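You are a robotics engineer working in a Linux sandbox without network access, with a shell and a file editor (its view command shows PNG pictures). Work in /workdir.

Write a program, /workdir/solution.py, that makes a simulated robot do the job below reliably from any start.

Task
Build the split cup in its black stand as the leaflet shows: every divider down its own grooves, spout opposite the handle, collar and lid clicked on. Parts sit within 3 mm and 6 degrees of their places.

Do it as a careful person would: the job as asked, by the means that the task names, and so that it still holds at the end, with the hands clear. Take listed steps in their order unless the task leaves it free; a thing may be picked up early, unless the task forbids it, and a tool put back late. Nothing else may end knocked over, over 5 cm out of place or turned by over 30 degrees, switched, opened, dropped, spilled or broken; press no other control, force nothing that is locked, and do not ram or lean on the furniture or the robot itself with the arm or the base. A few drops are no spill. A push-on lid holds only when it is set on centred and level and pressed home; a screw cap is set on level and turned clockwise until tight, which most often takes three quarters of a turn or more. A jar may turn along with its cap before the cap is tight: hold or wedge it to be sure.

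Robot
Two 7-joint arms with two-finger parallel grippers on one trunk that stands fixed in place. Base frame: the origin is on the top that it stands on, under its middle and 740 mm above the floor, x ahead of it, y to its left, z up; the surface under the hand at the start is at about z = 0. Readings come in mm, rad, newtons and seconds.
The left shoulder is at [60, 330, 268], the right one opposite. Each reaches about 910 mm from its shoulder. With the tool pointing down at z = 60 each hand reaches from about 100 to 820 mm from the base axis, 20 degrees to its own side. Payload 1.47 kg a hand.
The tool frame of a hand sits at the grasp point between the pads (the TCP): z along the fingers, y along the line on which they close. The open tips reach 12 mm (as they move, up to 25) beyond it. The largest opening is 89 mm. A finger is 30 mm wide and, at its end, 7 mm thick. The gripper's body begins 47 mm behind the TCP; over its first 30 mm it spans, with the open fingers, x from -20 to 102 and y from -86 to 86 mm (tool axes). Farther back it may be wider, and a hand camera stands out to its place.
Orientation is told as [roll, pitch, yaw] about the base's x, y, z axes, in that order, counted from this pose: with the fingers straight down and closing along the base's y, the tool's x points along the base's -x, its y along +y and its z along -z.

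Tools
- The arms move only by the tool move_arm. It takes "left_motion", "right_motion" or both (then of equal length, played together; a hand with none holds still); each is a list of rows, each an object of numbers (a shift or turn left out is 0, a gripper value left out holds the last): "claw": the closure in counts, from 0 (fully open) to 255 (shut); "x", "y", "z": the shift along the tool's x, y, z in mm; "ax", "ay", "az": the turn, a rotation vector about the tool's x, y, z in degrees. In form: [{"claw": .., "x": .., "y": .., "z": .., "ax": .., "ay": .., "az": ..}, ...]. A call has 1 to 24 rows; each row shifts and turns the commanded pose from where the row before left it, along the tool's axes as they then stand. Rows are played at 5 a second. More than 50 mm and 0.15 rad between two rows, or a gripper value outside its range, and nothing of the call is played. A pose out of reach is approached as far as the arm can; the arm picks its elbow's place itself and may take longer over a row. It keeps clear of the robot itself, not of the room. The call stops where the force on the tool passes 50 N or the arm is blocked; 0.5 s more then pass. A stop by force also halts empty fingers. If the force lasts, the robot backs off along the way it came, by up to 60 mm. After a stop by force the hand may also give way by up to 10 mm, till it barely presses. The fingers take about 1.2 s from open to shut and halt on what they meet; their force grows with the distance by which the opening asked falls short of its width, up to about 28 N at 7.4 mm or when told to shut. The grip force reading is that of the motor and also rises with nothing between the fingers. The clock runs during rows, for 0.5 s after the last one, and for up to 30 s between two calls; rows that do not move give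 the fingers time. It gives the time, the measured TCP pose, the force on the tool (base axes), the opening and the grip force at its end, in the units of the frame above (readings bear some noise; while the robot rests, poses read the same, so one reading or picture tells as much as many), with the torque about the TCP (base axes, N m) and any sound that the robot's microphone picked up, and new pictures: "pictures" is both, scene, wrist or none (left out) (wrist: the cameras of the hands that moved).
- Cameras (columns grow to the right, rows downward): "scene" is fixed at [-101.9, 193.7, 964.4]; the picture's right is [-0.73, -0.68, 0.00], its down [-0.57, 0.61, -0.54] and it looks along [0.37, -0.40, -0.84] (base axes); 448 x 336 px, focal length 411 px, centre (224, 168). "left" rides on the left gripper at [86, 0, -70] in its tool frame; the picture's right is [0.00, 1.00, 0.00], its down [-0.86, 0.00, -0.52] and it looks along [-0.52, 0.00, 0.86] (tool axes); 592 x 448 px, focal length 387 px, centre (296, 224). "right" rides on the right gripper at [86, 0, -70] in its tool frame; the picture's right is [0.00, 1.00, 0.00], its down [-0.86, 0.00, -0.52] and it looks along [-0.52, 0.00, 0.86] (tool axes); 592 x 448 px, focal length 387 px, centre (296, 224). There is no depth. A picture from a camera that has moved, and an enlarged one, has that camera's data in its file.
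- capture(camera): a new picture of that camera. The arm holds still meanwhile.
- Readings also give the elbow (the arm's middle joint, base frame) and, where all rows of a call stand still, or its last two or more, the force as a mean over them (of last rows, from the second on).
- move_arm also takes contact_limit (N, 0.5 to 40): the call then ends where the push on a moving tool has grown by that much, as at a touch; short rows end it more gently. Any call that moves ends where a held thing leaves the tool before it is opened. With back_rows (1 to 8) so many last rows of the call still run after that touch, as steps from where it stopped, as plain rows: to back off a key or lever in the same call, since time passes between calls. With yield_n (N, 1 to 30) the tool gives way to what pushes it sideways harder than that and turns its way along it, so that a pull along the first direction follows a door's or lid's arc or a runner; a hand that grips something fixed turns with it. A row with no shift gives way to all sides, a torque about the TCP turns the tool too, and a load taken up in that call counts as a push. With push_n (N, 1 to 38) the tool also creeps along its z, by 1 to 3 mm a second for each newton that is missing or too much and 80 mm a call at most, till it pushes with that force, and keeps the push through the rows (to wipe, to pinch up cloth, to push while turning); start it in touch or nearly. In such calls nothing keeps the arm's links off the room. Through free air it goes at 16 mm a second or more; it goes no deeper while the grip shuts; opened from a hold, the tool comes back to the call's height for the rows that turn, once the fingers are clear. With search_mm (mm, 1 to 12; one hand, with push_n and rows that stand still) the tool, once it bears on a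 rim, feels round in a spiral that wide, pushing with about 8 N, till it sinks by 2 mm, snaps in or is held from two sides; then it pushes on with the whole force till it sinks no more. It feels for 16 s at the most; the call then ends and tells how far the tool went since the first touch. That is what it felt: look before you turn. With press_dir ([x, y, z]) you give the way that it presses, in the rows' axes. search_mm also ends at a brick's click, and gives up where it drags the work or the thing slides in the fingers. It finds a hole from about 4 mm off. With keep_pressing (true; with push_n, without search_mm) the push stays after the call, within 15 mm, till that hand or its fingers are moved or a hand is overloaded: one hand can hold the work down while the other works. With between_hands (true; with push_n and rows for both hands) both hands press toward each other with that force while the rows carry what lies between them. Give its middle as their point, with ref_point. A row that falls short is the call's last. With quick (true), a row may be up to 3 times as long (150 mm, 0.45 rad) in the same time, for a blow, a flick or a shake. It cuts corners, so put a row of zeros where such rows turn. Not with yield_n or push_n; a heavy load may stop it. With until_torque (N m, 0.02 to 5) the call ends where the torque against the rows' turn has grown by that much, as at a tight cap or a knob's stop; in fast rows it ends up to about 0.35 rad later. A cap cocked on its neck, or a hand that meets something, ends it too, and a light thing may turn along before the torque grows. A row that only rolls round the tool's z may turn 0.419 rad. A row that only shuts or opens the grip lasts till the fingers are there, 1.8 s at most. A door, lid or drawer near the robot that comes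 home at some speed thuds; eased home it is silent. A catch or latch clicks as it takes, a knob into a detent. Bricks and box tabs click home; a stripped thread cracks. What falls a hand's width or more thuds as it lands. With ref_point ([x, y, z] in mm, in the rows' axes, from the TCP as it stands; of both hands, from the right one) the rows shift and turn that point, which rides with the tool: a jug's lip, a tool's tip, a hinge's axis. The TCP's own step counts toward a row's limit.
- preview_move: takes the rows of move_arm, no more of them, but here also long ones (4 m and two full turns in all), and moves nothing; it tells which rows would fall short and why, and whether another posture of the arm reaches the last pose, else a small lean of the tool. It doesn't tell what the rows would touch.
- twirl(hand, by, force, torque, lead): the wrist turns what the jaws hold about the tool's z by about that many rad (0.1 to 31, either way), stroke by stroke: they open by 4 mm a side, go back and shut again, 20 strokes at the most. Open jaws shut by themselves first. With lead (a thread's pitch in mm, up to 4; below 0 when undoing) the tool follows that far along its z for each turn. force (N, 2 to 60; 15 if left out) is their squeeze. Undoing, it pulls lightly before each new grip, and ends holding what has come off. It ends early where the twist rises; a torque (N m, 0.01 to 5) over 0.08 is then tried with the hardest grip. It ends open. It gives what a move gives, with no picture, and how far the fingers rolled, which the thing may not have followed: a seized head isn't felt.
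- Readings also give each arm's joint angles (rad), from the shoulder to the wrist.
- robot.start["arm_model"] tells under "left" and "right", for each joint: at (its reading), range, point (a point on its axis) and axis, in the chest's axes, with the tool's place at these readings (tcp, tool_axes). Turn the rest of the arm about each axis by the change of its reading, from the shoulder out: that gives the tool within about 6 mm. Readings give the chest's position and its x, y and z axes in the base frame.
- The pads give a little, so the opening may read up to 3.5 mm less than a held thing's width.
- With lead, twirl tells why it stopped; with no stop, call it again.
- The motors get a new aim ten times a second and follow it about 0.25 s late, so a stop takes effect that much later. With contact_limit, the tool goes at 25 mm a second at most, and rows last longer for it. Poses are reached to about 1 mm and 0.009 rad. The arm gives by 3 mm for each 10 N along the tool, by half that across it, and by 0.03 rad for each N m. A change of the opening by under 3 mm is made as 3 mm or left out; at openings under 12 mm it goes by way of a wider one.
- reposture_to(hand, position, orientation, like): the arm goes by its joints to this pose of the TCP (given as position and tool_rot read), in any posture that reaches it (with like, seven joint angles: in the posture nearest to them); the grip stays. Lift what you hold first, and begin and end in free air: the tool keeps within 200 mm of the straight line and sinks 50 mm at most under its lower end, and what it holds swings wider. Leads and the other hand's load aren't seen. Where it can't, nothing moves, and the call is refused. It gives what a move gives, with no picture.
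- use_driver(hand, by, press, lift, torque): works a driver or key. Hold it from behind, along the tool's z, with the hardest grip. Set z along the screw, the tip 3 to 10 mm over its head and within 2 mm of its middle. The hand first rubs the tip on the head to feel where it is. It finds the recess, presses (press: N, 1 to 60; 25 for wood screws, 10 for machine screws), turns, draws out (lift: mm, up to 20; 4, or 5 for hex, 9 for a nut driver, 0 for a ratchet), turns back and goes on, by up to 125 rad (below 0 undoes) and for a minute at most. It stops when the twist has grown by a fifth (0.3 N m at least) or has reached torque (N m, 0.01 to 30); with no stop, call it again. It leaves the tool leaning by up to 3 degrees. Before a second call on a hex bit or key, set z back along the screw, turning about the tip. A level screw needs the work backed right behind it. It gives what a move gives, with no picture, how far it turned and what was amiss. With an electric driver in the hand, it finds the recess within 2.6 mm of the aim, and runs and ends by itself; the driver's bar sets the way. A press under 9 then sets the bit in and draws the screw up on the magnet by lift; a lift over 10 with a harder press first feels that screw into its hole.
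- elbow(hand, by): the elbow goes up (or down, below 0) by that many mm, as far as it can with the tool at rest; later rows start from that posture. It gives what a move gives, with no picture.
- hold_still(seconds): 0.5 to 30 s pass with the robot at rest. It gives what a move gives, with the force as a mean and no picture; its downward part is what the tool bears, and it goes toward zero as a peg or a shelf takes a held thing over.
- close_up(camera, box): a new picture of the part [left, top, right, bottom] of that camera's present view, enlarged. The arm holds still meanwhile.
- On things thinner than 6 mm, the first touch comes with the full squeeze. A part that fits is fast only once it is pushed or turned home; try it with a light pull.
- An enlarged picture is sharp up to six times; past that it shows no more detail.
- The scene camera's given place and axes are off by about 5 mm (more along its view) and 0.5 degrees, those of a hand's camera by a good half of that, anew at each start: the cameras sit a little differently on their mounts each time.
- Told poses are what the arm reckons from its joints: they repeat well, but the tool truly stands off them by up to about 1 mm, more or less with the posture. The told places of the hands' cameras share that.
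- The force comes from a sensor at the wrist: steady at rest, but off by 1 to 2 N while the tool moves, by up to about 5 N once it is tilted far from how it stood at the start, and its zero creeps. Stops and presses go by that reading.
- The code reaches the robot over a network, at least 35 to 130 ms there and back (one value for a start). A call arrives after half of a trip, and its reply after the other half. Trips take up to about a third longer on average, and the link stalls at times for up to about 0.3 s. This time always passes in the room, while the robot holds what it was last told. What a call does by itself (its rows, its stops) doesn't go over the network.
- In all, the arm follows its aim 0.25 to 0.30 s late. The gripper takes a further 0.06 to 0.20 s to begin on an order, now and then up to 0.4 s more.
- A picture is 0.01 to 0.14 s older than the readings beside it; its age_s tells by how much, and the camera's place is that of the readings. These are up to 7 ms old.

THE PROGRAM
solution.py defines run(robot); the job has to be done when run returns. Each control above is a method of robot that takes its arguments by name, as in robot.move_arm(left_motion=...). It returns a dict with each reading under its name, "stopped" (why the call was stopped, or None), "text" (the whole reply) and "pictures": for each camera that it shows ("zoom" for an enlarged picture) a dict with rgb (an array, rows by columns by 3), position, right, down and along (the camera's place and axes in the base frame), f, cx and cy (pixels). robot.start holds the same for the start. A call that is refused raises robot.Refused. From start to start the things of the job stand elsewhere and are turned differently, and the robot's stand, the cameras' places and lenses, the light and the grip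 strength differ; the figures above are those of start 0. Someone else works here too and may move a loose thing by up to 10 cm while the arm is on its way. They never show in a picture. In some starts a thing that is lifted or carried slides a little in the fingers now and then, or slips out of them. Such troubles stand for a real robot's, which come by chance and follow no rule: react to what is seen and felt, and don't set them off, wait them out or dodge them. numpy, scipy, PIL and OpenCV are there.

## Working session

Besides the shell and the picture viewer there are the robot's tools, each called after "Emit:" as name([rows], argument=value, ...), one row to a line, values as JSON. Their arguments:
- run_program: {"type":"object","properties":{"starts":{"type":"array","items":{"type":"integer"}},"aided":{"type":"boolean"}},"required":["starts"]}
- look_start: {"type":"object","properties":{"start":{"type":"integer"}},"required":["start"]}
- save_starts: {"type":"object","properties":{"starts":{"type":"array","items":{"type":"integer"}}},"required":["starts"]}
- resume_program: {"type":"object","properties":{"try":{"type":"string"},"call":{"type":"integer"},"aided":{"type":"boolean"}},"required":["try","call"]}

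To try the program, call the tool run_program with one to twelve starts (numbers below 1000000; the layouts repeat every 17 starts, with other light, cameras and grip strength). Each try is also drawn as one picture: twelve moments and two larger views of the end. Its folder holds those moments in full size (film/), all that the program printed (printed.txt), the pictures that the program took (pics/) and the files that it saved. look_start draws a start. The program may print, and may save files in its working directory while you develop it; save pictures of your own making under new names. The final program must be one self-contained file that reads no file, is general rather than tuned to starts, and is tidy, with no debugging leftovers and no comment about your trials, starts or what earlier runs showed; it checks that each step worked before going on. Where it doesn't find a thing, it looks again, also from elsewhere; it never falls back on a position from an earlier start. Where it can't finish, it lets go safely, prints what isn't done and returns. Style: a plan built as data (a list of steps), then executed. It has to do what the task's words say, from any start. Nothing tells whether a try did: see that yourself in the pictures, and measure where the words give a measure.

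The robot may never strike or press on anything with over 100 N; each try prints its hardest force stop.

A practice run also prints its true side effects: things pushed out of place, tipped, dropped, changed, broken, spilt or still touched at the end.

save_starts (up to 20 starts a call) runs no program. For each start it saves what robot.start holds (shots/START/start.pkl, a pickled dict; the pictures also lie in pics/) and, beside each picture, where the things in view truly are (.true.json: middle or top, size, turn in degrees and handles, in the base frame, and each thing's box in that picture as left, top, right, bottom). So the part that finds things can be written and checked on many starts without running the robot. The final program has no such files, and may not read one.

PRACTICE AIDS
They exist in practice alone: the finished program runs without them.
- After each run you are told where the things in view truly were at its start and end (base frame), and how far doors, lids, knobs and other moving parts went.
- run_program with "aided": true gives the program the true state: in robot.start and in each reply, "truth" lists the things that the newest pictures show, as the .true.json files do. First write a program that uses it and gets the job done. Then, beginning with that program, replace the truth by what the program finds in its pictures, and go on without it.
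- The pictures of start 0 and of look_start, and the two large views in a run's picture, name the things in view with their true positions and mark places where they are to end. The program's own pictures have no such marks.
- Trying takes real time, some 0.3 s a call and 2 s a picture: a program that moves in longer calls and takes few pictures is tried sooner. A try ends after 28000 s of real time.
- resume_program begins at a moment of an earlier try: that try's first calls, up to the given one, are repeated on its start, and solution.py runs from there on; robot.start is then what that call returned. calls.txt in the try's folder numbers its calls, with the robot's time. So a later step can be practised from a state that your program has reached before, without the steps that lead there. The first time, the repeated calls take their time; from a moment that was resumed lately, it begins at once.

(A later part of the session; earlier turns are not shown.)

```bash
cd /workdir && cat src/d_fit.py src/e_find.py src/f_grasp.py
```

```text
# ---------------------------------------------------------------- fitting shapes to pictures

FIXED = (0.01, 0.01, 0.01, 0.002, 0.002, 0.002)


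@dataclass(eq=False)
class Body:
    """A shape at a pose. Slack tells how far a fit may move it, along and about its own axes."""
    shape: Shape
    pose: np.ndarray
    slack: tuple = (5, 5, 5, 5, 5, 5)
    score: float = 0.0
    evidence: float = 0.0
    scores: list = field(default_factory=list)


def told_pose(picture):
    axes = np.array([picture['right'], picture['down'], picture['along']], float).T
    return frame(Rotation.from_matrix(axes).as_matrix(), picture['position'])


class View:
    """A picture with its camera; blockers are the bodies that may stand in the way."""

    def __init__(self, picture, pose, blockers=(), slack=FIXED):
        self.pose = pose
        self.focal = float(picture['f'])
        self.centre = np.array([picture['cx'], picture['cy']], float) - 0.5
        self.rgb = np.asarray(picture['rgb'], np.float32)
        self.size = np.array(self.rgb.shape[1::-1])
        self.blockers, self.slack = list(blockers), slack

    @property
    def eye(self):
        return self.pose[:3, 3]

    def project(self, points):
        local = carry(inverse(self.pose), points)
        return local[..., :2] / np.maximum(local[..., 2:], 1) * self.focal + self.centre

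    def shows(self, points, margin=3):
        pixels = self.project(points)
        return np.all((pixels > margin) & (pixels < self.size - 1 - margin), axis=-1)

    def on_level(self, pixels, height):
        """Where the lines of sight through the pixels meet a level plane."""
        flat = (np.asarray(pixels, float) - self.centre) / self.focal
        rays = flat @ self.pose[:3, :2].T + self.pose[:3, 2]
        return self.eye + rays * ((height - self.eye[2]) / np.minimum(rays[..., 2:], -1e-3))

    def hidden(self, points, bodies=()):
        hidden = np.zeros(len(points), bool)
        for body in (*bodies, *self.blockers):
            back = inverse(body.pose)
            hidden[~hidden] = body.shape.hides(carry(back, points[~hidden]), carry(back, self.eye))
        return hidden


def sample(image, pixels):
    grid = np.asarray(pixels, np.float32).reshape(-1, 2)
    padded = np.resize(grid, (len(grid) // 1024 + 1, 1024, 2))
    values = cv2.remap(image, padded, None, cv2.INTER_LINEAR, borderMode=cv2.BORDER_REPLICATE)
    return values.reshape(-1, *image.shape[2:])[:len(grid)].reshape(*np.shape(pixels)[:-1], *image.shape[2:])


class Trace:
    """The picture's edges that lie within some reach of a body's visible edges."""
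    STEPS = 14

    def __init__(self, body, view, bodies, reach):
        self.body, self.view = body, view
        points, along, outward, contour = body.shape.outline(carry(inverse(body.pose), view.eye))
        lifted = carry(body.pose, points + 0.2 * outward)
        seen = view.shows(lifted)
        seen[seen] = ~view.hidden(lifted[seen], bodies)
        self.points, self.weight = points[seen], np.where(contour, 1, 0.4)[seen]
        if not seen.any():
            return
        world = carry(body.pose, self.points)
        self.pixels = view.project(world)
        along = along[seen] @ body.pose[:3, :3].T
        self.weight *= norm(np.cross(along, unit(world - view.eye)))
        self.inside = view.project(carry(body.pose, self.points - 0.9 * outward[seen]))
        tangent = unit(view.project(world + 0.1 * along) - self.pixels)
        self.normal = tangent[:, ::-1] * [1, -1]
        self.scale = view.focal / np.median((world - view.eye) @ view.pose[:3, 2])
        step = max(0.5, reach * self.scale / (self.STEPS - 2))
        blur = max(0.6, 0.6 * step)
        across = np.arange(-self.STEPS, self.STEPS + 1) * step
        beside = np.linspace(-1, 1, 5) * max(1.5, 0.3 * body.shape.spacing * self.scale)
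        grid = (self.pixels[:, None, None] + self.normal[:, None, None] * across[:, None, None]
                + tangent[:, None, None] * beside[:, None])
        patch = sample(cv2.GaussianBlur(view.rgb, (0, 0), blur), grid)
        slopes = (patch[:, 2:] - patch[:, :-2]) * (blur + 0.6) / step
        slope = np.maximum(norm(slopes.mean(axis=2)) - 0.7 * norm(slopes.std(axis=2)), 0)
        before, middle, after = slope[:, :-2], slope[:, 1:-1], slope[:, 2:]
        peak = np.where((middle > before) & (middle >= after) & (middle > 6), middle, 0)
        exact = across[2:-2] + step * 0.5 * (after - before) / np.maximum(2 * middle - before - after, 1e-6)
        best = np.argsort(-peak, axis=1)[:, :4]
        self.offsets = np.take_along_axis(np.where(peak > 0, exact, 0), best, axis=1)
        strength = np.take_along_axis(peak, best, axis=1)
        self.strength = strength / (strength + 15) * np.sqrt(strength / (strength[:, :1] + 1e-6))

    def match(self, tolerance):
        """For each point, the way in pixels to the likeliest edge and the trust in it."""
        moved = dot(self.view.project(carry(self.body.pose, self.points)) - self.pixels, self.normal)
        gaps = self.offsets - moved[:, None]
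        trust = self.strength * np.exp(-0.5 * (gaps / max(tolerance * self.scale, 0.7)) ** 2)
        best = np.arange(len(gaps)), trust.argmax(axis=1)
        return gaps[best], trust[best]

    def score(self):
        """The share of the visible edges that the picture confirms."""
        if len(self.points) < 6:
            return 0.0
        gaps, trust = self.match(0.3)
        confirmed = (trust > 0.05) & (np.abs(gaps) < max(0.35 * self.scale, 0.9))
        return float(np.average(confirmed, weights=self.weight))

    def rates(self):
        """How the points move across their edges as the body, and as the camera, is shifted and turned."""
        to_camera = inverse(self.view.pose) @ self.body.pose
        local = carry(to_camera, self.points)
        rate = np.c_[self.normal, -dot(self.normal, local[:, :2]) / local[:, 2]] * self.view.focal / local[:, 2:]
        own = rate @ to_camera[:3, :3]
        return np.c_[own, np.radians(np.cross(self.points, own))], -np.c_[rate, np.radians(np.cross(local, rate))]


def fit(bodies, views, reaches=(4, 2, 1, 0.6)):
    """Moves the bodies and the cameras, each within its slack, until their edges lie on those in the pictures."""
    things = [*bodies, *views]
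    priors = [thing.pose for thing in things]
    stiffness = np.concatenate([thing.slack for thing in things]) ** -2.0
    for reach in reaches:
        traces = [Trace(body, view, bodies, reach) for body in bodies for view in views]
        for tolerance in reach * np.array([0.6, 0.5, 0.4, 0.3, 0.3]):
            matrix = np.diag(stiffness)
            pull = stiffness * np.concatenate([difference(t.pose, p) for t, p in zip(things, priors)])
            for trace in (t for t in traces if len(t.points)):
                gaps, trust = trace.match(tolerance)
                noise = math.hypot(1.0, (0.2 + 0.4 * reach) * trace.scale)
                weight = trust * trace.weight / noise ** 2
                rates = np.hstack(trace.rates())
                slots = np.concatenate([6 * things.index(t) + np.arange(6) for t in (trace.body, trace.view)])
                matrix[np.ix_(slots, slots)] += rates.T @ (rates * weight[:, None])
                pull[slots] += rates.T @ (weight * gaps)
            for thing, step in zip(things, np.linalg.solve(matrix, pull).reshape(-1, 6)):
                thing.pose = thing.pose @ offset(step)
    for body in bodies:
        own = [trace for trace in traces if trace.body is body]
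        body.scores = [trace.score() for trace in own]
        lengths = [trace.weight.sum() * body.shape.spacing + 1e-6 for trace in own]
        body.score = float(np.average(body.scores, weights=lengths))
        body.evidence = (body.score - 0.55) * sum(lengths)
    return traces


# ---------------------------------------------------------------- finding things in a picture

HUES = {'pink': (335, 24, 0.33), 'orange': (18, 13, 0.5), 'yellow': (63, 17, 0.45),
        'teal': (184, 20, 0.42), 'purple': (272, 26, 0.33)}


def colour_mask(rgb, colour):
    hue, saturation, value = cv2.split(cv2.cvtColor(cv2.GaussianBlur(rgb, (0, 0), 0.7), cv2.COLOR_RGB2HSV))
    usual = np.percentile(value, 65)
    if colour == 'black':
        return (value < 0.68 * usual) & (saturation * value < 0.2 * usual)
    if colour == 'white':
        return (value > 0.45 * usual) & (saturation < 0.3)
    middle, spread, least = HUES[colour]
    return (np.abs((hue - middle + 180) % 360 - 180) < spread) & (saturation > least) & (saturation * value > 18)


def on_table(place):
    return 20 < place[0] < 720 and abs(place[1]) < 900


class Matcher:
    """Slides outlines over a reduced picture and rates how well edges of the same direction lie under them."""
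    BINS, BORDER = 12, 64

    def __init__(self, view, colour, factor=1.0):
        self.view, self.factor = view, factor
        rgb = cv2.resize(view.rgb, None, fx=factor, fy=factor, interpolation=cv2.INTER_AREA)
        self.mask = colour_mask(rgb, colour).astype(np.uint8)
        smooth = cv2.GaussianBlur(rgb, (0, 0), 0.7)
        du, dv = (cv2.Sobel(smooth, cv2.CV_32F, k, 1 - k) / 8 for k in (1, 0))
        uu, uv, vv = dot(du, du), dot(du, dv), dot(dv, dv)
        strength = np.sqrt(uu + vv) + 1e-3
        strength = strength ** 2 / (strength ** 2 + 16) * cv2.dilate(self.mask, np.ones((5, 5), np.uint8))
        maps = []
        for angle in np.arange(self.BINS) * math.pi / self.BINS:
            c, s = math.cos(angle), math.sin(angle)
            response = strength * ((c * c * uu + 2 * c * s * uv + s * s * vv) / (uu + vv + 1e-3)) ** 4
            maps.append(np.pad(cv2.GaussianBlur(response, (0, 0), 0.7), self.BORDER, constant_values=0.2))
        self.maps = np.array(maps, np.float32)

    def slide(self, shape, pose, middle, reach):
        """The best rating within reach mm of a pose, and the pose moved level to where it is got."""
        view = self.view
        eye = carry(inverse(pose), view.eye)
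        points, along, outward, contour = shape.outline(eye)
        seen = np.flatnonzero(~shape.hides(points + 0.2 * outward, eye))
        weight = (np.where(contour, 1, 0.3) * norm(np.cross(along, unit(points - eye))))[seen]
        length = weight.sum()
        seen = seen[np.searchsorted(np.cumsum(weight), (np.arange(120) + 0.5) * length / 120)]
        pixels = view.project(carry(pose, points[seen]))
        tangent = view.project(carry(pose, points[seen] + 0.1 * along[seen])) - pixels
        bins = np.rint(np.arctan2(tangent[:, 0], -tangent[:, 1]) * self.BINS / math.pi).astype(int) % self.BINS
        centre = carry(pose, middle)
        half = min(int(reach * self.factor * view.focal / ((centre - view.eye) @ view.pose[:3, 2])) + 1, 31)
        windows = np.lib.stride_tricks.sliding_window_view(self.maps, (2 * half + 1,) * 2, axis=(1, 2))
        corners = np.rint((pixels + 0.5) * self.factor - 0.5).astype(int) + self.BORDER - half
        corners = np.clip(corners, 0, np.array(windows.shape[2:0:-1]) - 1)
        ratings = windows[bins, corners[:, 1], corners[:, 0]].mean(axis=0)
        row, column = np.unravel_index(ratings.argmax(), ratings.shape)
        found = view.on_level(view.project(centre) + np.array([column - half, row - half]) / self.factor, centre[2])
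        return ratings.max(), length * shape.spacing, shift(*(found - centre)) @ pose

    def blobs(self, height, smallest, largest):
        """Places of the patches of this colour whose area in square mm lies between the bounds."""
        joined = cv2.morphologyEx(self.mask, cv2.MORPH_CLOSE, np.ones((3, 3), np.uint8))
        _, _, stats, centres = cv2.connectedComponentsWithStats(joined)
        places = self.view.on_level((centres[1:] + 0.5) / self.factor - 0.5, height)
        areas = stats[1:, 4] * ((places - self.view.eye) @ self.view.pose[:3, 2] / self.view.focal / self.factor) ** 2
        return [places[k] for k in np.argsort(-areas) if smallest < areas[k] < largest and on_table(places[k])]


def resting_poses(kind, rests, step, tipped):
    """Poses in which a part may lie with its middle over the origin: level, or tipped by a board's edge."""
    tips = [np.eye(4)] + [turn(turn(Z, way)[:3, 0], 8) for way in range(0, 360, 60) if tipped]
    poses = []
    for rest, tip in itertools.product(rests, tips):
        period = kind.period if abs(rest[2, 2]) > 0.999 else 360
        for yaw in np.arange(0, max(period, 1), step):
            pose = tip @ turn(Z, yaw) @ rest @ shift(*-kind.middle)
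            lowest = np.min(carry(pose, kind.sketch.edges[:, :3])[:, 2] - kind.sketch.edges[:, 12])
            poses.append(shift(z=BOARD / 2 - min(lowest, pose[2, 3])) @ pose)
    return poses


def rate_poses(matcher, kind, poses, place, reach):
    """Poses about a place as (rating, pose), the likeliest first."""
    pixel = matcher.view.project(place)
    rated = []
    for pose in poses:
        x, y, _ = matcher.view.on_level(pixel, carry(pose, kind.middle)[2])
        shape = kind.stowed if kind.in_holder(pose) else kind.sketch
        rated.append(matcher.slide(shape, shift(x, y) @ pose, kind.middle, reach))
    rated.sort(key=lambda item: (0.3 - item[0]) * item[1] ** 0.25)
    return [(rating, pose) for rating, _, pose in rated]


def sightings(view, kind, rests):
    """Poses in which a wide picture may show a part of this kind, as (rating, pose), the likeliest first."""
    matcher = Matcher(view, kind.colour)
    if kind in (STAND, CUP, LID):
        pixels = np.stack(np.meshgrid(*(np.arange(25, size, 54) for size in view.size)), axis=-1).reshape(-1, 2)
        seeds, reach = [p for p in view.on_level(pixels, kind.middle[2]) if on_table(p)], 45
        poses = resting_poses(kind, rests, 45, False)
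    else:
        seeds = matcher.blobs(kind.middle[2], 0.04 * kind.radius ** 2, 4 * kind.radius ** 2)[:12]
        poses, reach = resting_poses(kind, rests, 8, False), 0.5 * kind.radius
    seeds = [seed for seed in seeds if not view.hidden(seed[None])[0]]
    best = sorted((rate_poses(matcher, kind, poses, seed, reach)[0] for seed in seeds), key=lambda item: -item[0])
    found = []
    for rating, pose in best:
        if all(norm(carry(pose - other, kind.middle)) > 30 for _, other in found):
            found.append((rating, pose))
    return found


def colour_share(kind, trace):
    if len(trace.points) < 6:
        return 0.0
    mask = colour_mask(trace.view.rgb, kind.colour).astype(np.float32)
    return float(np.average(sample(mask, trace.inside), weights=trace.weight))


def refine(kind, pose, views, reaches=(4, 2.5, 1.5, 0.8, 0.6)):
    """Fits a loose part from a guess; a wrong colour lowers the score."""
    body = Body(kind.stowed if kind.in_holder(pose) else kind.shape, pose, (6, 6, 4, 4, 4, 8))
    traces = fit([body], [copy.copy(view) for view in views], reaches)
    doubt = min(1.0, max(colour_share(kind, trace) for trace in traces) / 0.4)
    body.score, body.evidence = body.score * doubt, min(body.evidence, body.evidence * doubt)
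    return body


def polish(kind, body, views):
    """Fits again from lookalike and nearby poses and keeps what the pictures confirm best."""
    nudges = np.random.default_rng(0).normal(size=(3, 6)) * 2
    nearby = [shift(*kind.middle) @ offset(nudge) @ shift(*-kind.middle) for nudge in (*nudges, *-nudges)]
    for other in kind.lookalikes + (nearby if 0.3 < body.score < 0.88 else []):
        body = max(body, refine(kind, body.pose @ other, views, (2, 1, 0.6)), key=lambda fitted: fitted.evidence)
    return body


def recognise(view, kind, place, rests):
    """The best fit of a part about a place in an enlarged picture; it may lie on the table or on a board."""
    factor = min(1.0, norm(place - view.eye) / view.focal / (0.5 + 0.01 * kind.radius))
    poses = resting_poses(kind, rests, 6, kind in (CUP, COLLAR, LID))
    starts = []
    for _, pose in rate_poses(Matcher(view, kind.colour, factor), kind, poses, place, 20):
        if len(starts) < 3 and all(norm(difference(pose, other)) > 10 for other in starts):
            starts.append(pose)
    rise = (view.eye - place) / (view.eye - place)[2] * BOARD / 2
    fits = [refine(kind, shift(*side * rise) @ pose, [view]) for pose in starts for side in SIDES]
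    return polish(kind, max(fits, key=lambda body: body.evidence), [view])


def find_leaflet(views):
    """The leaflet's pose, or None; it faces the robot."""
    best_rating, best = 0.36, None
    for view in views:
        matcher = Matcher(view, 'white')
        for x, y, yaw in itertools.product(range(440, 660, 50), range(-600, 601, 50), range(-12, 13, 2)):
            if view.shows([x, y, 0], -100):
                rating, _, pose = matcher.slide(LEAFLET.shape, shift(x, y) @ turn(Z, yaw), 0 * Z, 26)
                if rating > best_rating:
                    best_rating, best = rating, pose
    return best


def camera_mount(pictures, guess, opening):
    """Where a hand's camera sits in the tool frame, told by the open fingers in its pictures."""
    fingers = finger_shape(opening)
    blend = dict(pictures[0], rgb=np.mean([picture['rgb'] for picture in pictures], axis=0))
    view = View(blend, guess)
    starts = [Body(fingers, guess @ shift(x, y) @ inverse(guess), (4, 4, 4, 0.2, 0.2, 0.2))
              for x, y in itertools.product((-5, 0, 5), repeat=2)]
    for body in starts:
        fit([body], [view], (4, 3, 2, 1, 0.6))
    best = max(starts, key=lambda body: body.score)
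    best.slack = (4, 4, 4, 0.3, 0.3, 0.3)
    fit([best], [View(picture, guess) for picture in pictures], (0.8, 0.5))
    return inverse(best.pose) @ guess, best.score


# ---------------------------------------------------------------- ways to hold the parts

FULL_OPENING = 88.8


@dataclass(eq=False)
class Grasp:
    pose: np.ndarray    # of the tool in the part's frame
    width: float
    builds: bool        # whether the part can be set in its place from this grasp
    cost: float

    @property
    def opening(self):
        return min(self.width + 22, FULL_OPENING)


def pinches(point, approach, closing, depth, width, swings=(0,), builds=True, cost=0):
    """Grasps in which the fingertips pass a point on the part's edge by some depth, the camera on either side."""
    grasps = []
    for swing, flip in itertools.product(swings, SIDES):
        axes = np.c_[np.cross(flip * closing, approach), flip * closing, approach]
        reach = (depth - 14 * abs(math.sin(math.radians(swing)))) / math.cos(math.radians(swing))
        pose = frame(axes, point) @ turn(Y, swing) @ shift(z=reach - tip_reach(width))
        grasps.append(Grasp(pose, width, builds, cost + abs(swing)))
    return grasps


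def wall_pinches(radius, height, angles, depth, width, swings):
    outward = [turn(Z, angle)[:3, 0] for angle in angles]
    return [grasp for out in outward for grasp in pinches(out * radius + Z * height, -Z, out, depth, width, swings)]


def handle_grasps():
    swings = (0, -20, 20, -35, 35)
    grasps = pinches((6, 0, 50), -Z, Y, 20, 14, swings)
    grasps += pinches((23, 0, 32), -X, Y, 18, 14, swings, cost=30)
    grasps += pinches((0, 0, 50), -Z, X, 18, 46, swings, builds=False)
    for side in SIDES:
        grasps += pinches((0, 7 * side, 16), -side * Y, X, 11, 46, swings, builds=False)
        grasps += pinches((-4, 7 * side, 25), -side * Y, Z, 11, 50, swings, builds=False)
    return grasps


GRASPS = {
    CUP: wall_pinches(46, 80, (90,), 24, 6, (0, -15, 15, -30, 30))
    + wall_pinches(47.5, 80, (-90,), 24, 9, (0, -15, 15, -30, 30)),
    HANDLE: handle_grasps(),
    COLLAR: wall_pinches(48.6, 29, (0, -45, 45, -90, 90), 16, 7.3, (0, -20, 20)),
    COMB: pinches((0, 0, 34), -Z, X, 11.5, 3, (0, -20, 20)),
    LID: wall_pinches(0, 32, range(0, 180, 30), 18, 22, (0, -20, 20)),
    **{kind: pinches((0, 0, 75), -Z, Y, 13, 3, (0, -20, 20)) for kind in DIVIDERS},
}
```

```bash
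cd /workdir; for f in build.sh debug.py trace.py resume.py show.py common.py sub.py tab.py; do echo "### $f"; cat dev/$f; done; ls runs shots
```

```text
### build.sh
#!/bin/sh
# usage: build.sh [extra dev files]; with none, the final program
cd /workdir
python3 - "$@" <<'P'
import glob,sys
parts=[open(f).read().strip('\n') for f in sorted(glob.glob('src/*.py'))+sys.argv[1:]]
open('solution.py','w').write('\n\n\n'.join(parts)+'\n')
P
python3 -c "import ast;ast.parse(open('/workdir/solution.py').read())" && wc -l solution.py
### debug.py


# ================================================================ development only
import pickle, time, traceback, os
np.set_printoptions(precision=2, suppress=True, linewidth=220)
_LOG = open('log.txt', 'w'); _T0 = time.time(); _N = [0]; _LAST = {}; _CALLS = [0]
def log(*a): print(f'[{_CALLS[0]} {_LAST.get("time_s", 0):.0f}s {time.time() - _T0:.0f}r]', *a, file=_LOG, flush=True)
def P(pose): return f'{pose[:3, 3].round(1)} yaw {heading(pose[:3, 0]):.1f} z{pose[:3, 2]}'
class Spy:
    def __init__(s, robot): s._r = robot; s.start = robot.start; s.Refused = robot.Refused
    def __getattr__(s, name):
        def call(**kw):
            _CALLS[0] += 1
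            try: r = getattr(s._r, name)(**kw)
            except s.Refused as e:
                log('REFUSED', name, str(kw)[:300], e); raise
            _LAST.update({k: v for k, v in r.items() if k != 'pictures'})
            extra = {k: v for k, v in r.items() if k not in s.start and k not in ('truth',) and 'mean force' not in k and 'allow a turn' not in k and 'stopped in' not in k}
            if r['stopped'] or (extra and name != 'close_up' and name != 'capture'): log('   ', name, 'stopped:', str(r['stopped'])[:75], str(extra)[:400])
            return r
        return call
def wrap(owner, name, after):
    old = getattr(owner, name) if owner else globals()[name]
    def new(*a, **k):
        out = old(*a, **k); after(out, *a, **k); return out
    setattr(owner, name, new) if owner else globals().__setitem__(name, new)
def shape_name(shape):
    for k in KINDS:
        if shape is k.shape: return (k.name, 'shape')
        if shape is k.sketch: return (k.name, 'sketch')
    return ('hand', getattr(shape, 'opening', 89))
_hs = hand_shape
def hand_shape(o, c=True):
    s = _hs(o, c); s.opening = (o, c); return s
def pack(view):
    return dict(rgb=view.rgb.astype(np.uint8), f=view.focal, cx=view.centre[0] + .5, cy=view.centre[1] + .5, pose=view.pose, slack=view.slack,
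                blockers=[(shape_name(b.shape), b.pose) for b in view.blockers])
def dump(tag, views, **more):
    _N[0] += 1
    name = f'd{_N[0]:03d}_{tag.replace(" ", "_")}.pkl'
    pickle.dump(dict(more, views=[pack(v) for v in views], truth=_LAST.get('truth'), call=_CALLS[0]), open(name, 'wb'))
    return name
wrap(Arm, 'move', lambda ok, s, goal, *a, **k: log(' ', s.side, 'move', goal[:3, 3].round(1), 'err', (s.pose - s.aim)[:3, 3], difference(s.aim, s.pose)[3:], 'f', s.force, 'w', s.opening, k or ''))
wrap(Arm, 'jump', lambda ok, s, goal, q: log(' ', s.side, 'jump', P(goal), 'err', (s.pose - s.aim)[:3, 3], 'dq', np.abs(q - s.joints).max().round(2), 'w', s.opening))
wrap(Arm, 'set_opening', lambda ok, s, o: log(' ', s.side, 'opening', o, '->', s.opening, 'f', s.force))
### trace.py
def _rec(b, view, kind, place, rests):
    log('recognise', kind.name, place.round(0), '->', P(b.pose), 'score', round(b.score, 2), round(b.evidence), dump('rec_' + kind.name, [view], kind=kind.name, place=place, pose=b.pose))
wrap(None, 'recognise', _rec)
wrap(None, 'find_leaflet', lambda p, views: log('leaflet', p is not None and P(p), dump('wide', views)))
wrap(None, 'camera_mount', lambda o, pics, guess, w: log('mount', difference(guess, o[0]), round(o[1], 2)))
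wrap(Builder, 'choose_grasp', lambda o, s, part, step: log('GRASP', part.kind.name, o[0].side, 'builds', o[1].builds, 'cost', o[1].cost, P(part.pose @ o[1].pose)))
_pol = polish
def polish(kind, body, views):
    b = _pol(kind, body, views); _LAST['polish'] = b; return b
_sight = Builder.sight
def _s(s, arm, part, views):
    before = part.pose
    try: _sight(s, arm, part, views)
    finally:
        b = _LAST['polish']
        log('sight', part.kind.name, difference(before, b.pose), np.round(b.scores, 2), dump('sight_' + part.kind.name, views, kind=part.kind.name, before=before, pose=b.pose))
Builder.sight = _s
_fit = fit
def fit(bodies, views, *a, **k):
    if len(bodies) < 2: return _fit(bodies, views, *a, **k)
    before, cams = [b.pose for b in bodies], [v.pose for v in views]
    out = _fit(bodies, views, *a, **k)
    name = dump('pair_' + shape_name(bodies[0].shape)[0], views, kinds=[shape_name(b.shape)[0] for b in bodies], before=before, cams=cams, poses=[b.pose for b in bodies], slacks=[b.slack for b in bodies])
    log('pair', name, 'part', difference(before[0], bodies[0].pose), np.round(bodies[0].scores, 2), 'base', difference(before[1], bodies[1].pose), np.round(bodies[1].scores, 2), 'rel', difference(bodies[1].pose, bodies[0].pose))
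    return out
_play = Arm.play
def _p(s, rows, **k):
    _play(s, rows, **k)
    if 'push_n' in k: log('  push', k, s.pose[:3, 3], s.force, s.clicked)
Arm.play = _p
_do = Builder.do
def _d(s, step):
    log('=========== STEP', PLAN.index(step), step.kind.name)
    state = dict(parts=[(p.kind.name, p.pose, p.home, p.base and s.parts.index(p.base)) for p in s.parts], mounts=[a.mount for a in s.arms], aims=[a.aim for a in s.arms],
                 leaflet=s.fixtures['leaflet'].pose, start=s.robot.start, call=_CALLS[0], step=PLAN.index(step))
    pickle.dump(state, open(f'state{PLAN.index(step):02d}.pkl', 'wb'))
    return _do(s, step)
Builder.do = _d
_run = run
def run(robot):
    try: _run(Spy(robot))
    except Exception:
        log(traceback.format_exc()); print(traceback.format_exc()[-200:])
### resume.py
"""usage: resume.py RUN STEP [more dev files] -> builds solution.py that goes on from that step; prints the call number"""
import sys,pickle,base64,zlib,subprocess,glob
run=glob.glob(f'/workdir/runs/{sys.argv[1]}*')[0]
st=pickle.load(open(f'{run}/state{int(sys.argv[2]):02d}.pkl','rb'))
st['start']=dict(st['start']); st['start']['pictures']={k:dict(v,rgb=v['rgb']*0) for k,v in st['start']['pictures'].items()}
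blob=base64.b64encode(zlib.compress(pickle.dumps(st))).decode()
open('/tmp/res.py','w').write(f'''
import base64, zlib
_ST = pickle.loads(zlib.decompress(base64.b64decode("{blob}")))
_spy = Spy.__init__
def _si(s, robot): _spy(s, robot); s.start = _ST['start']; _CALLS[0] = _ST['call']
Spy.__init__ = _si
def _survey(s):
    r = s.robot.hold_still(seconds=0.5)
    for a, m, aim in zip(s.arms, _ST['mounts'], _ST['aims']): a.read(r); a.mount, a.aim = m, aim
    K = {{k.name: k for k in KINDS}}
    s.parts = [Part(K[n], home) for n, pose, home, b in _ST['parts']]
    for p, (n, pose, home, b) in zip(s.parts, _ST['parts']): p.pose, p.base = pose, None if b is None else s.parts[b]
    s.fixtures['leaflet'] = Body(easel_shape(), _ST['leaflet'])
Builder.survey = _survey
_do2 = Builder.do
Builder.do = lambda s, step: _do2(s, step) if PLAN.index(step) >= _ST['step'] else None
''')
subprocess.run(['/workdir/dev/build.sh','dev/debug.py','dev/trace.py','/tmp/res.py']+sys.argv[3:])
print(run.split('/')[-1],'call',st['call'])
### show.py
"""usage: show.py RUN dump-numbers... -> /tmp/a.png"""
exec(open('/workdir/dev/common.py').read())
run=glob.glob(R+sys.argv[1]+'*')[0] if not os.path.isdir(R+sys.argv[1]) else R+sys.argv[1]; ims=[]
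raw='raw' in sys.argv
for n in [a for a in sys.argv[2:] if a.isdigit()]:
    d=load(glob.glob(f'{run}/d{int(n):03d}_*')[0])
    bodies=[Body(KIND[k].shape,p) for k,p in zip(d['kinds'],d['poses'])] if 'kinds' in d else [Body(KIND[d['kind']].shape,d['pose'])] if 'kind' in d else []
    ims+=[draw(v,[] if raw else bodies) for v in d['views']]
mont('/tmp/a.png',ims,2 if len(ims) in(1,2,4) else 3 if len(ims) in (3,5,6,9) else 4,True,scale=1 if len(ims)<=2 else .8 if len(ims)<=6 else .6)
### common.py
import os
os.environ['OMP_NUM_THREADS']=os.environ['OPENBLAS_NUM_THREADS']='1'
import pickle,glob,sys,json,time
for f in sorted(glob.glob('/workdir/src/*.py')): exec(compile(open(f).read(),f,'exec'))
sys.path.insert(0,'/workdir/dev')
from mont import mont
np.set_printoptions(precision=2,suppress=True,linewidth=200)
R='/workdir/runs/'
def tool(read,side): return frame(Rotation.from_euler('xyz',read[side+'_tool_rot']).as_matrix()@np.diag([-1.,1,-1]),read[side+'_position'])
def draw(view,bodies,up=1):
    im=cv2.resize(view.rgb[:,:,::-1].astype(np.uint8),None,fx=up,fy=up,interpolation=cv2.INTER_CUBIC)
    for b in bodies:
        t=Trace(b,view,bodies,.6)
        if len(t.points):
            g,tr=t.match(.3); ok=(tr>.05)&(np.abs(g)<max(.35*t.scale,.9))
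            for p,o in zip((t.pixels+.5)*up-.5,ok): cv2.circle(im,tuple(int(round(v*16)) for v in p),16,(0,200,0) if o else (0,0,255),-1,cv2.LINE_AA,4)
    return im
KIND={k.name:k for k in KINDS}
def unpack(d):
    bl=[Body(hand_shape(*n[1]) if n[0]=='hand' else getattr(KIND[n[0]],n[1]),p) for n,p in d['blockers']]
    return View(d,d['pose'],bl,d['slack'])
def load(f):
    d=pickle.load(open(f,'rb')); d['views']=[unpack(v) for v in d['views']]; return d
class Fake:
    """kinematic stand-in for the robot"""
    class Refused(Exception): pass
    def __init__(s,n): s.start=pickle.load(open(f'/workdir/shots/{n}/start.pkl','rb'))
### sub.py
def sub(f,a,b,n=1):
    f=f if '/' in f else __import__('glob').glob('/workdir/src/'+f+'*')[0]
    s=open(f).read(); assert a in s,(f,a); open(f,'w').write(s.replace(a,b) if n==0 else s.replace(a,b,n))
def swap(f,start,end,new):
    """replace from the text start up to (not including) the text end"""
    f=f if '/' in f else __import__('glob').glob('/workdir/src/'+f+'*')[0]
    s=open(f).read(); i=s.index(start); j=len(s) if end is None else s.index(end,i+1)
    open(f,'w').write(s[:i]+new+s[j:])
### tab.py
import json,pickle,sys
for s in map(int,sys.argv[1:]):
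    t=json.load(open(f'shots/{s}/pics/000_scene.true.json'))['things']
    d=pickle.load(open(f'shots/{s}/start.pkl','rb'))
    print('==',s,d['left_position'],d['right_position'],d['pictures']['scene']['position'],d['pictures']['scene']['f'], d['left_joint angles'], d['right_joint angles'])
    for x in t:
        if 'size' not in x: print('  ??',x); continue
        if x['name']=='cup divider': continue
        print('  ',x['name'],x['centre'],x['yaw'],x['tilt'],x['foot_top_z'])
runs:
002_start15
003_start15
004_start15
005_start15
006_start1
006_start15
006_start16
006_start2
007_start15
008_start15
009_start0
009_start1
009_start11
009_start12
009_start2
009_start7
010_start0
010_start7
011_start15
012_start15
013_start15

shots:
0
1
10
11
12
13
14
15
16
2
3
4
5
6
7
8
9
```

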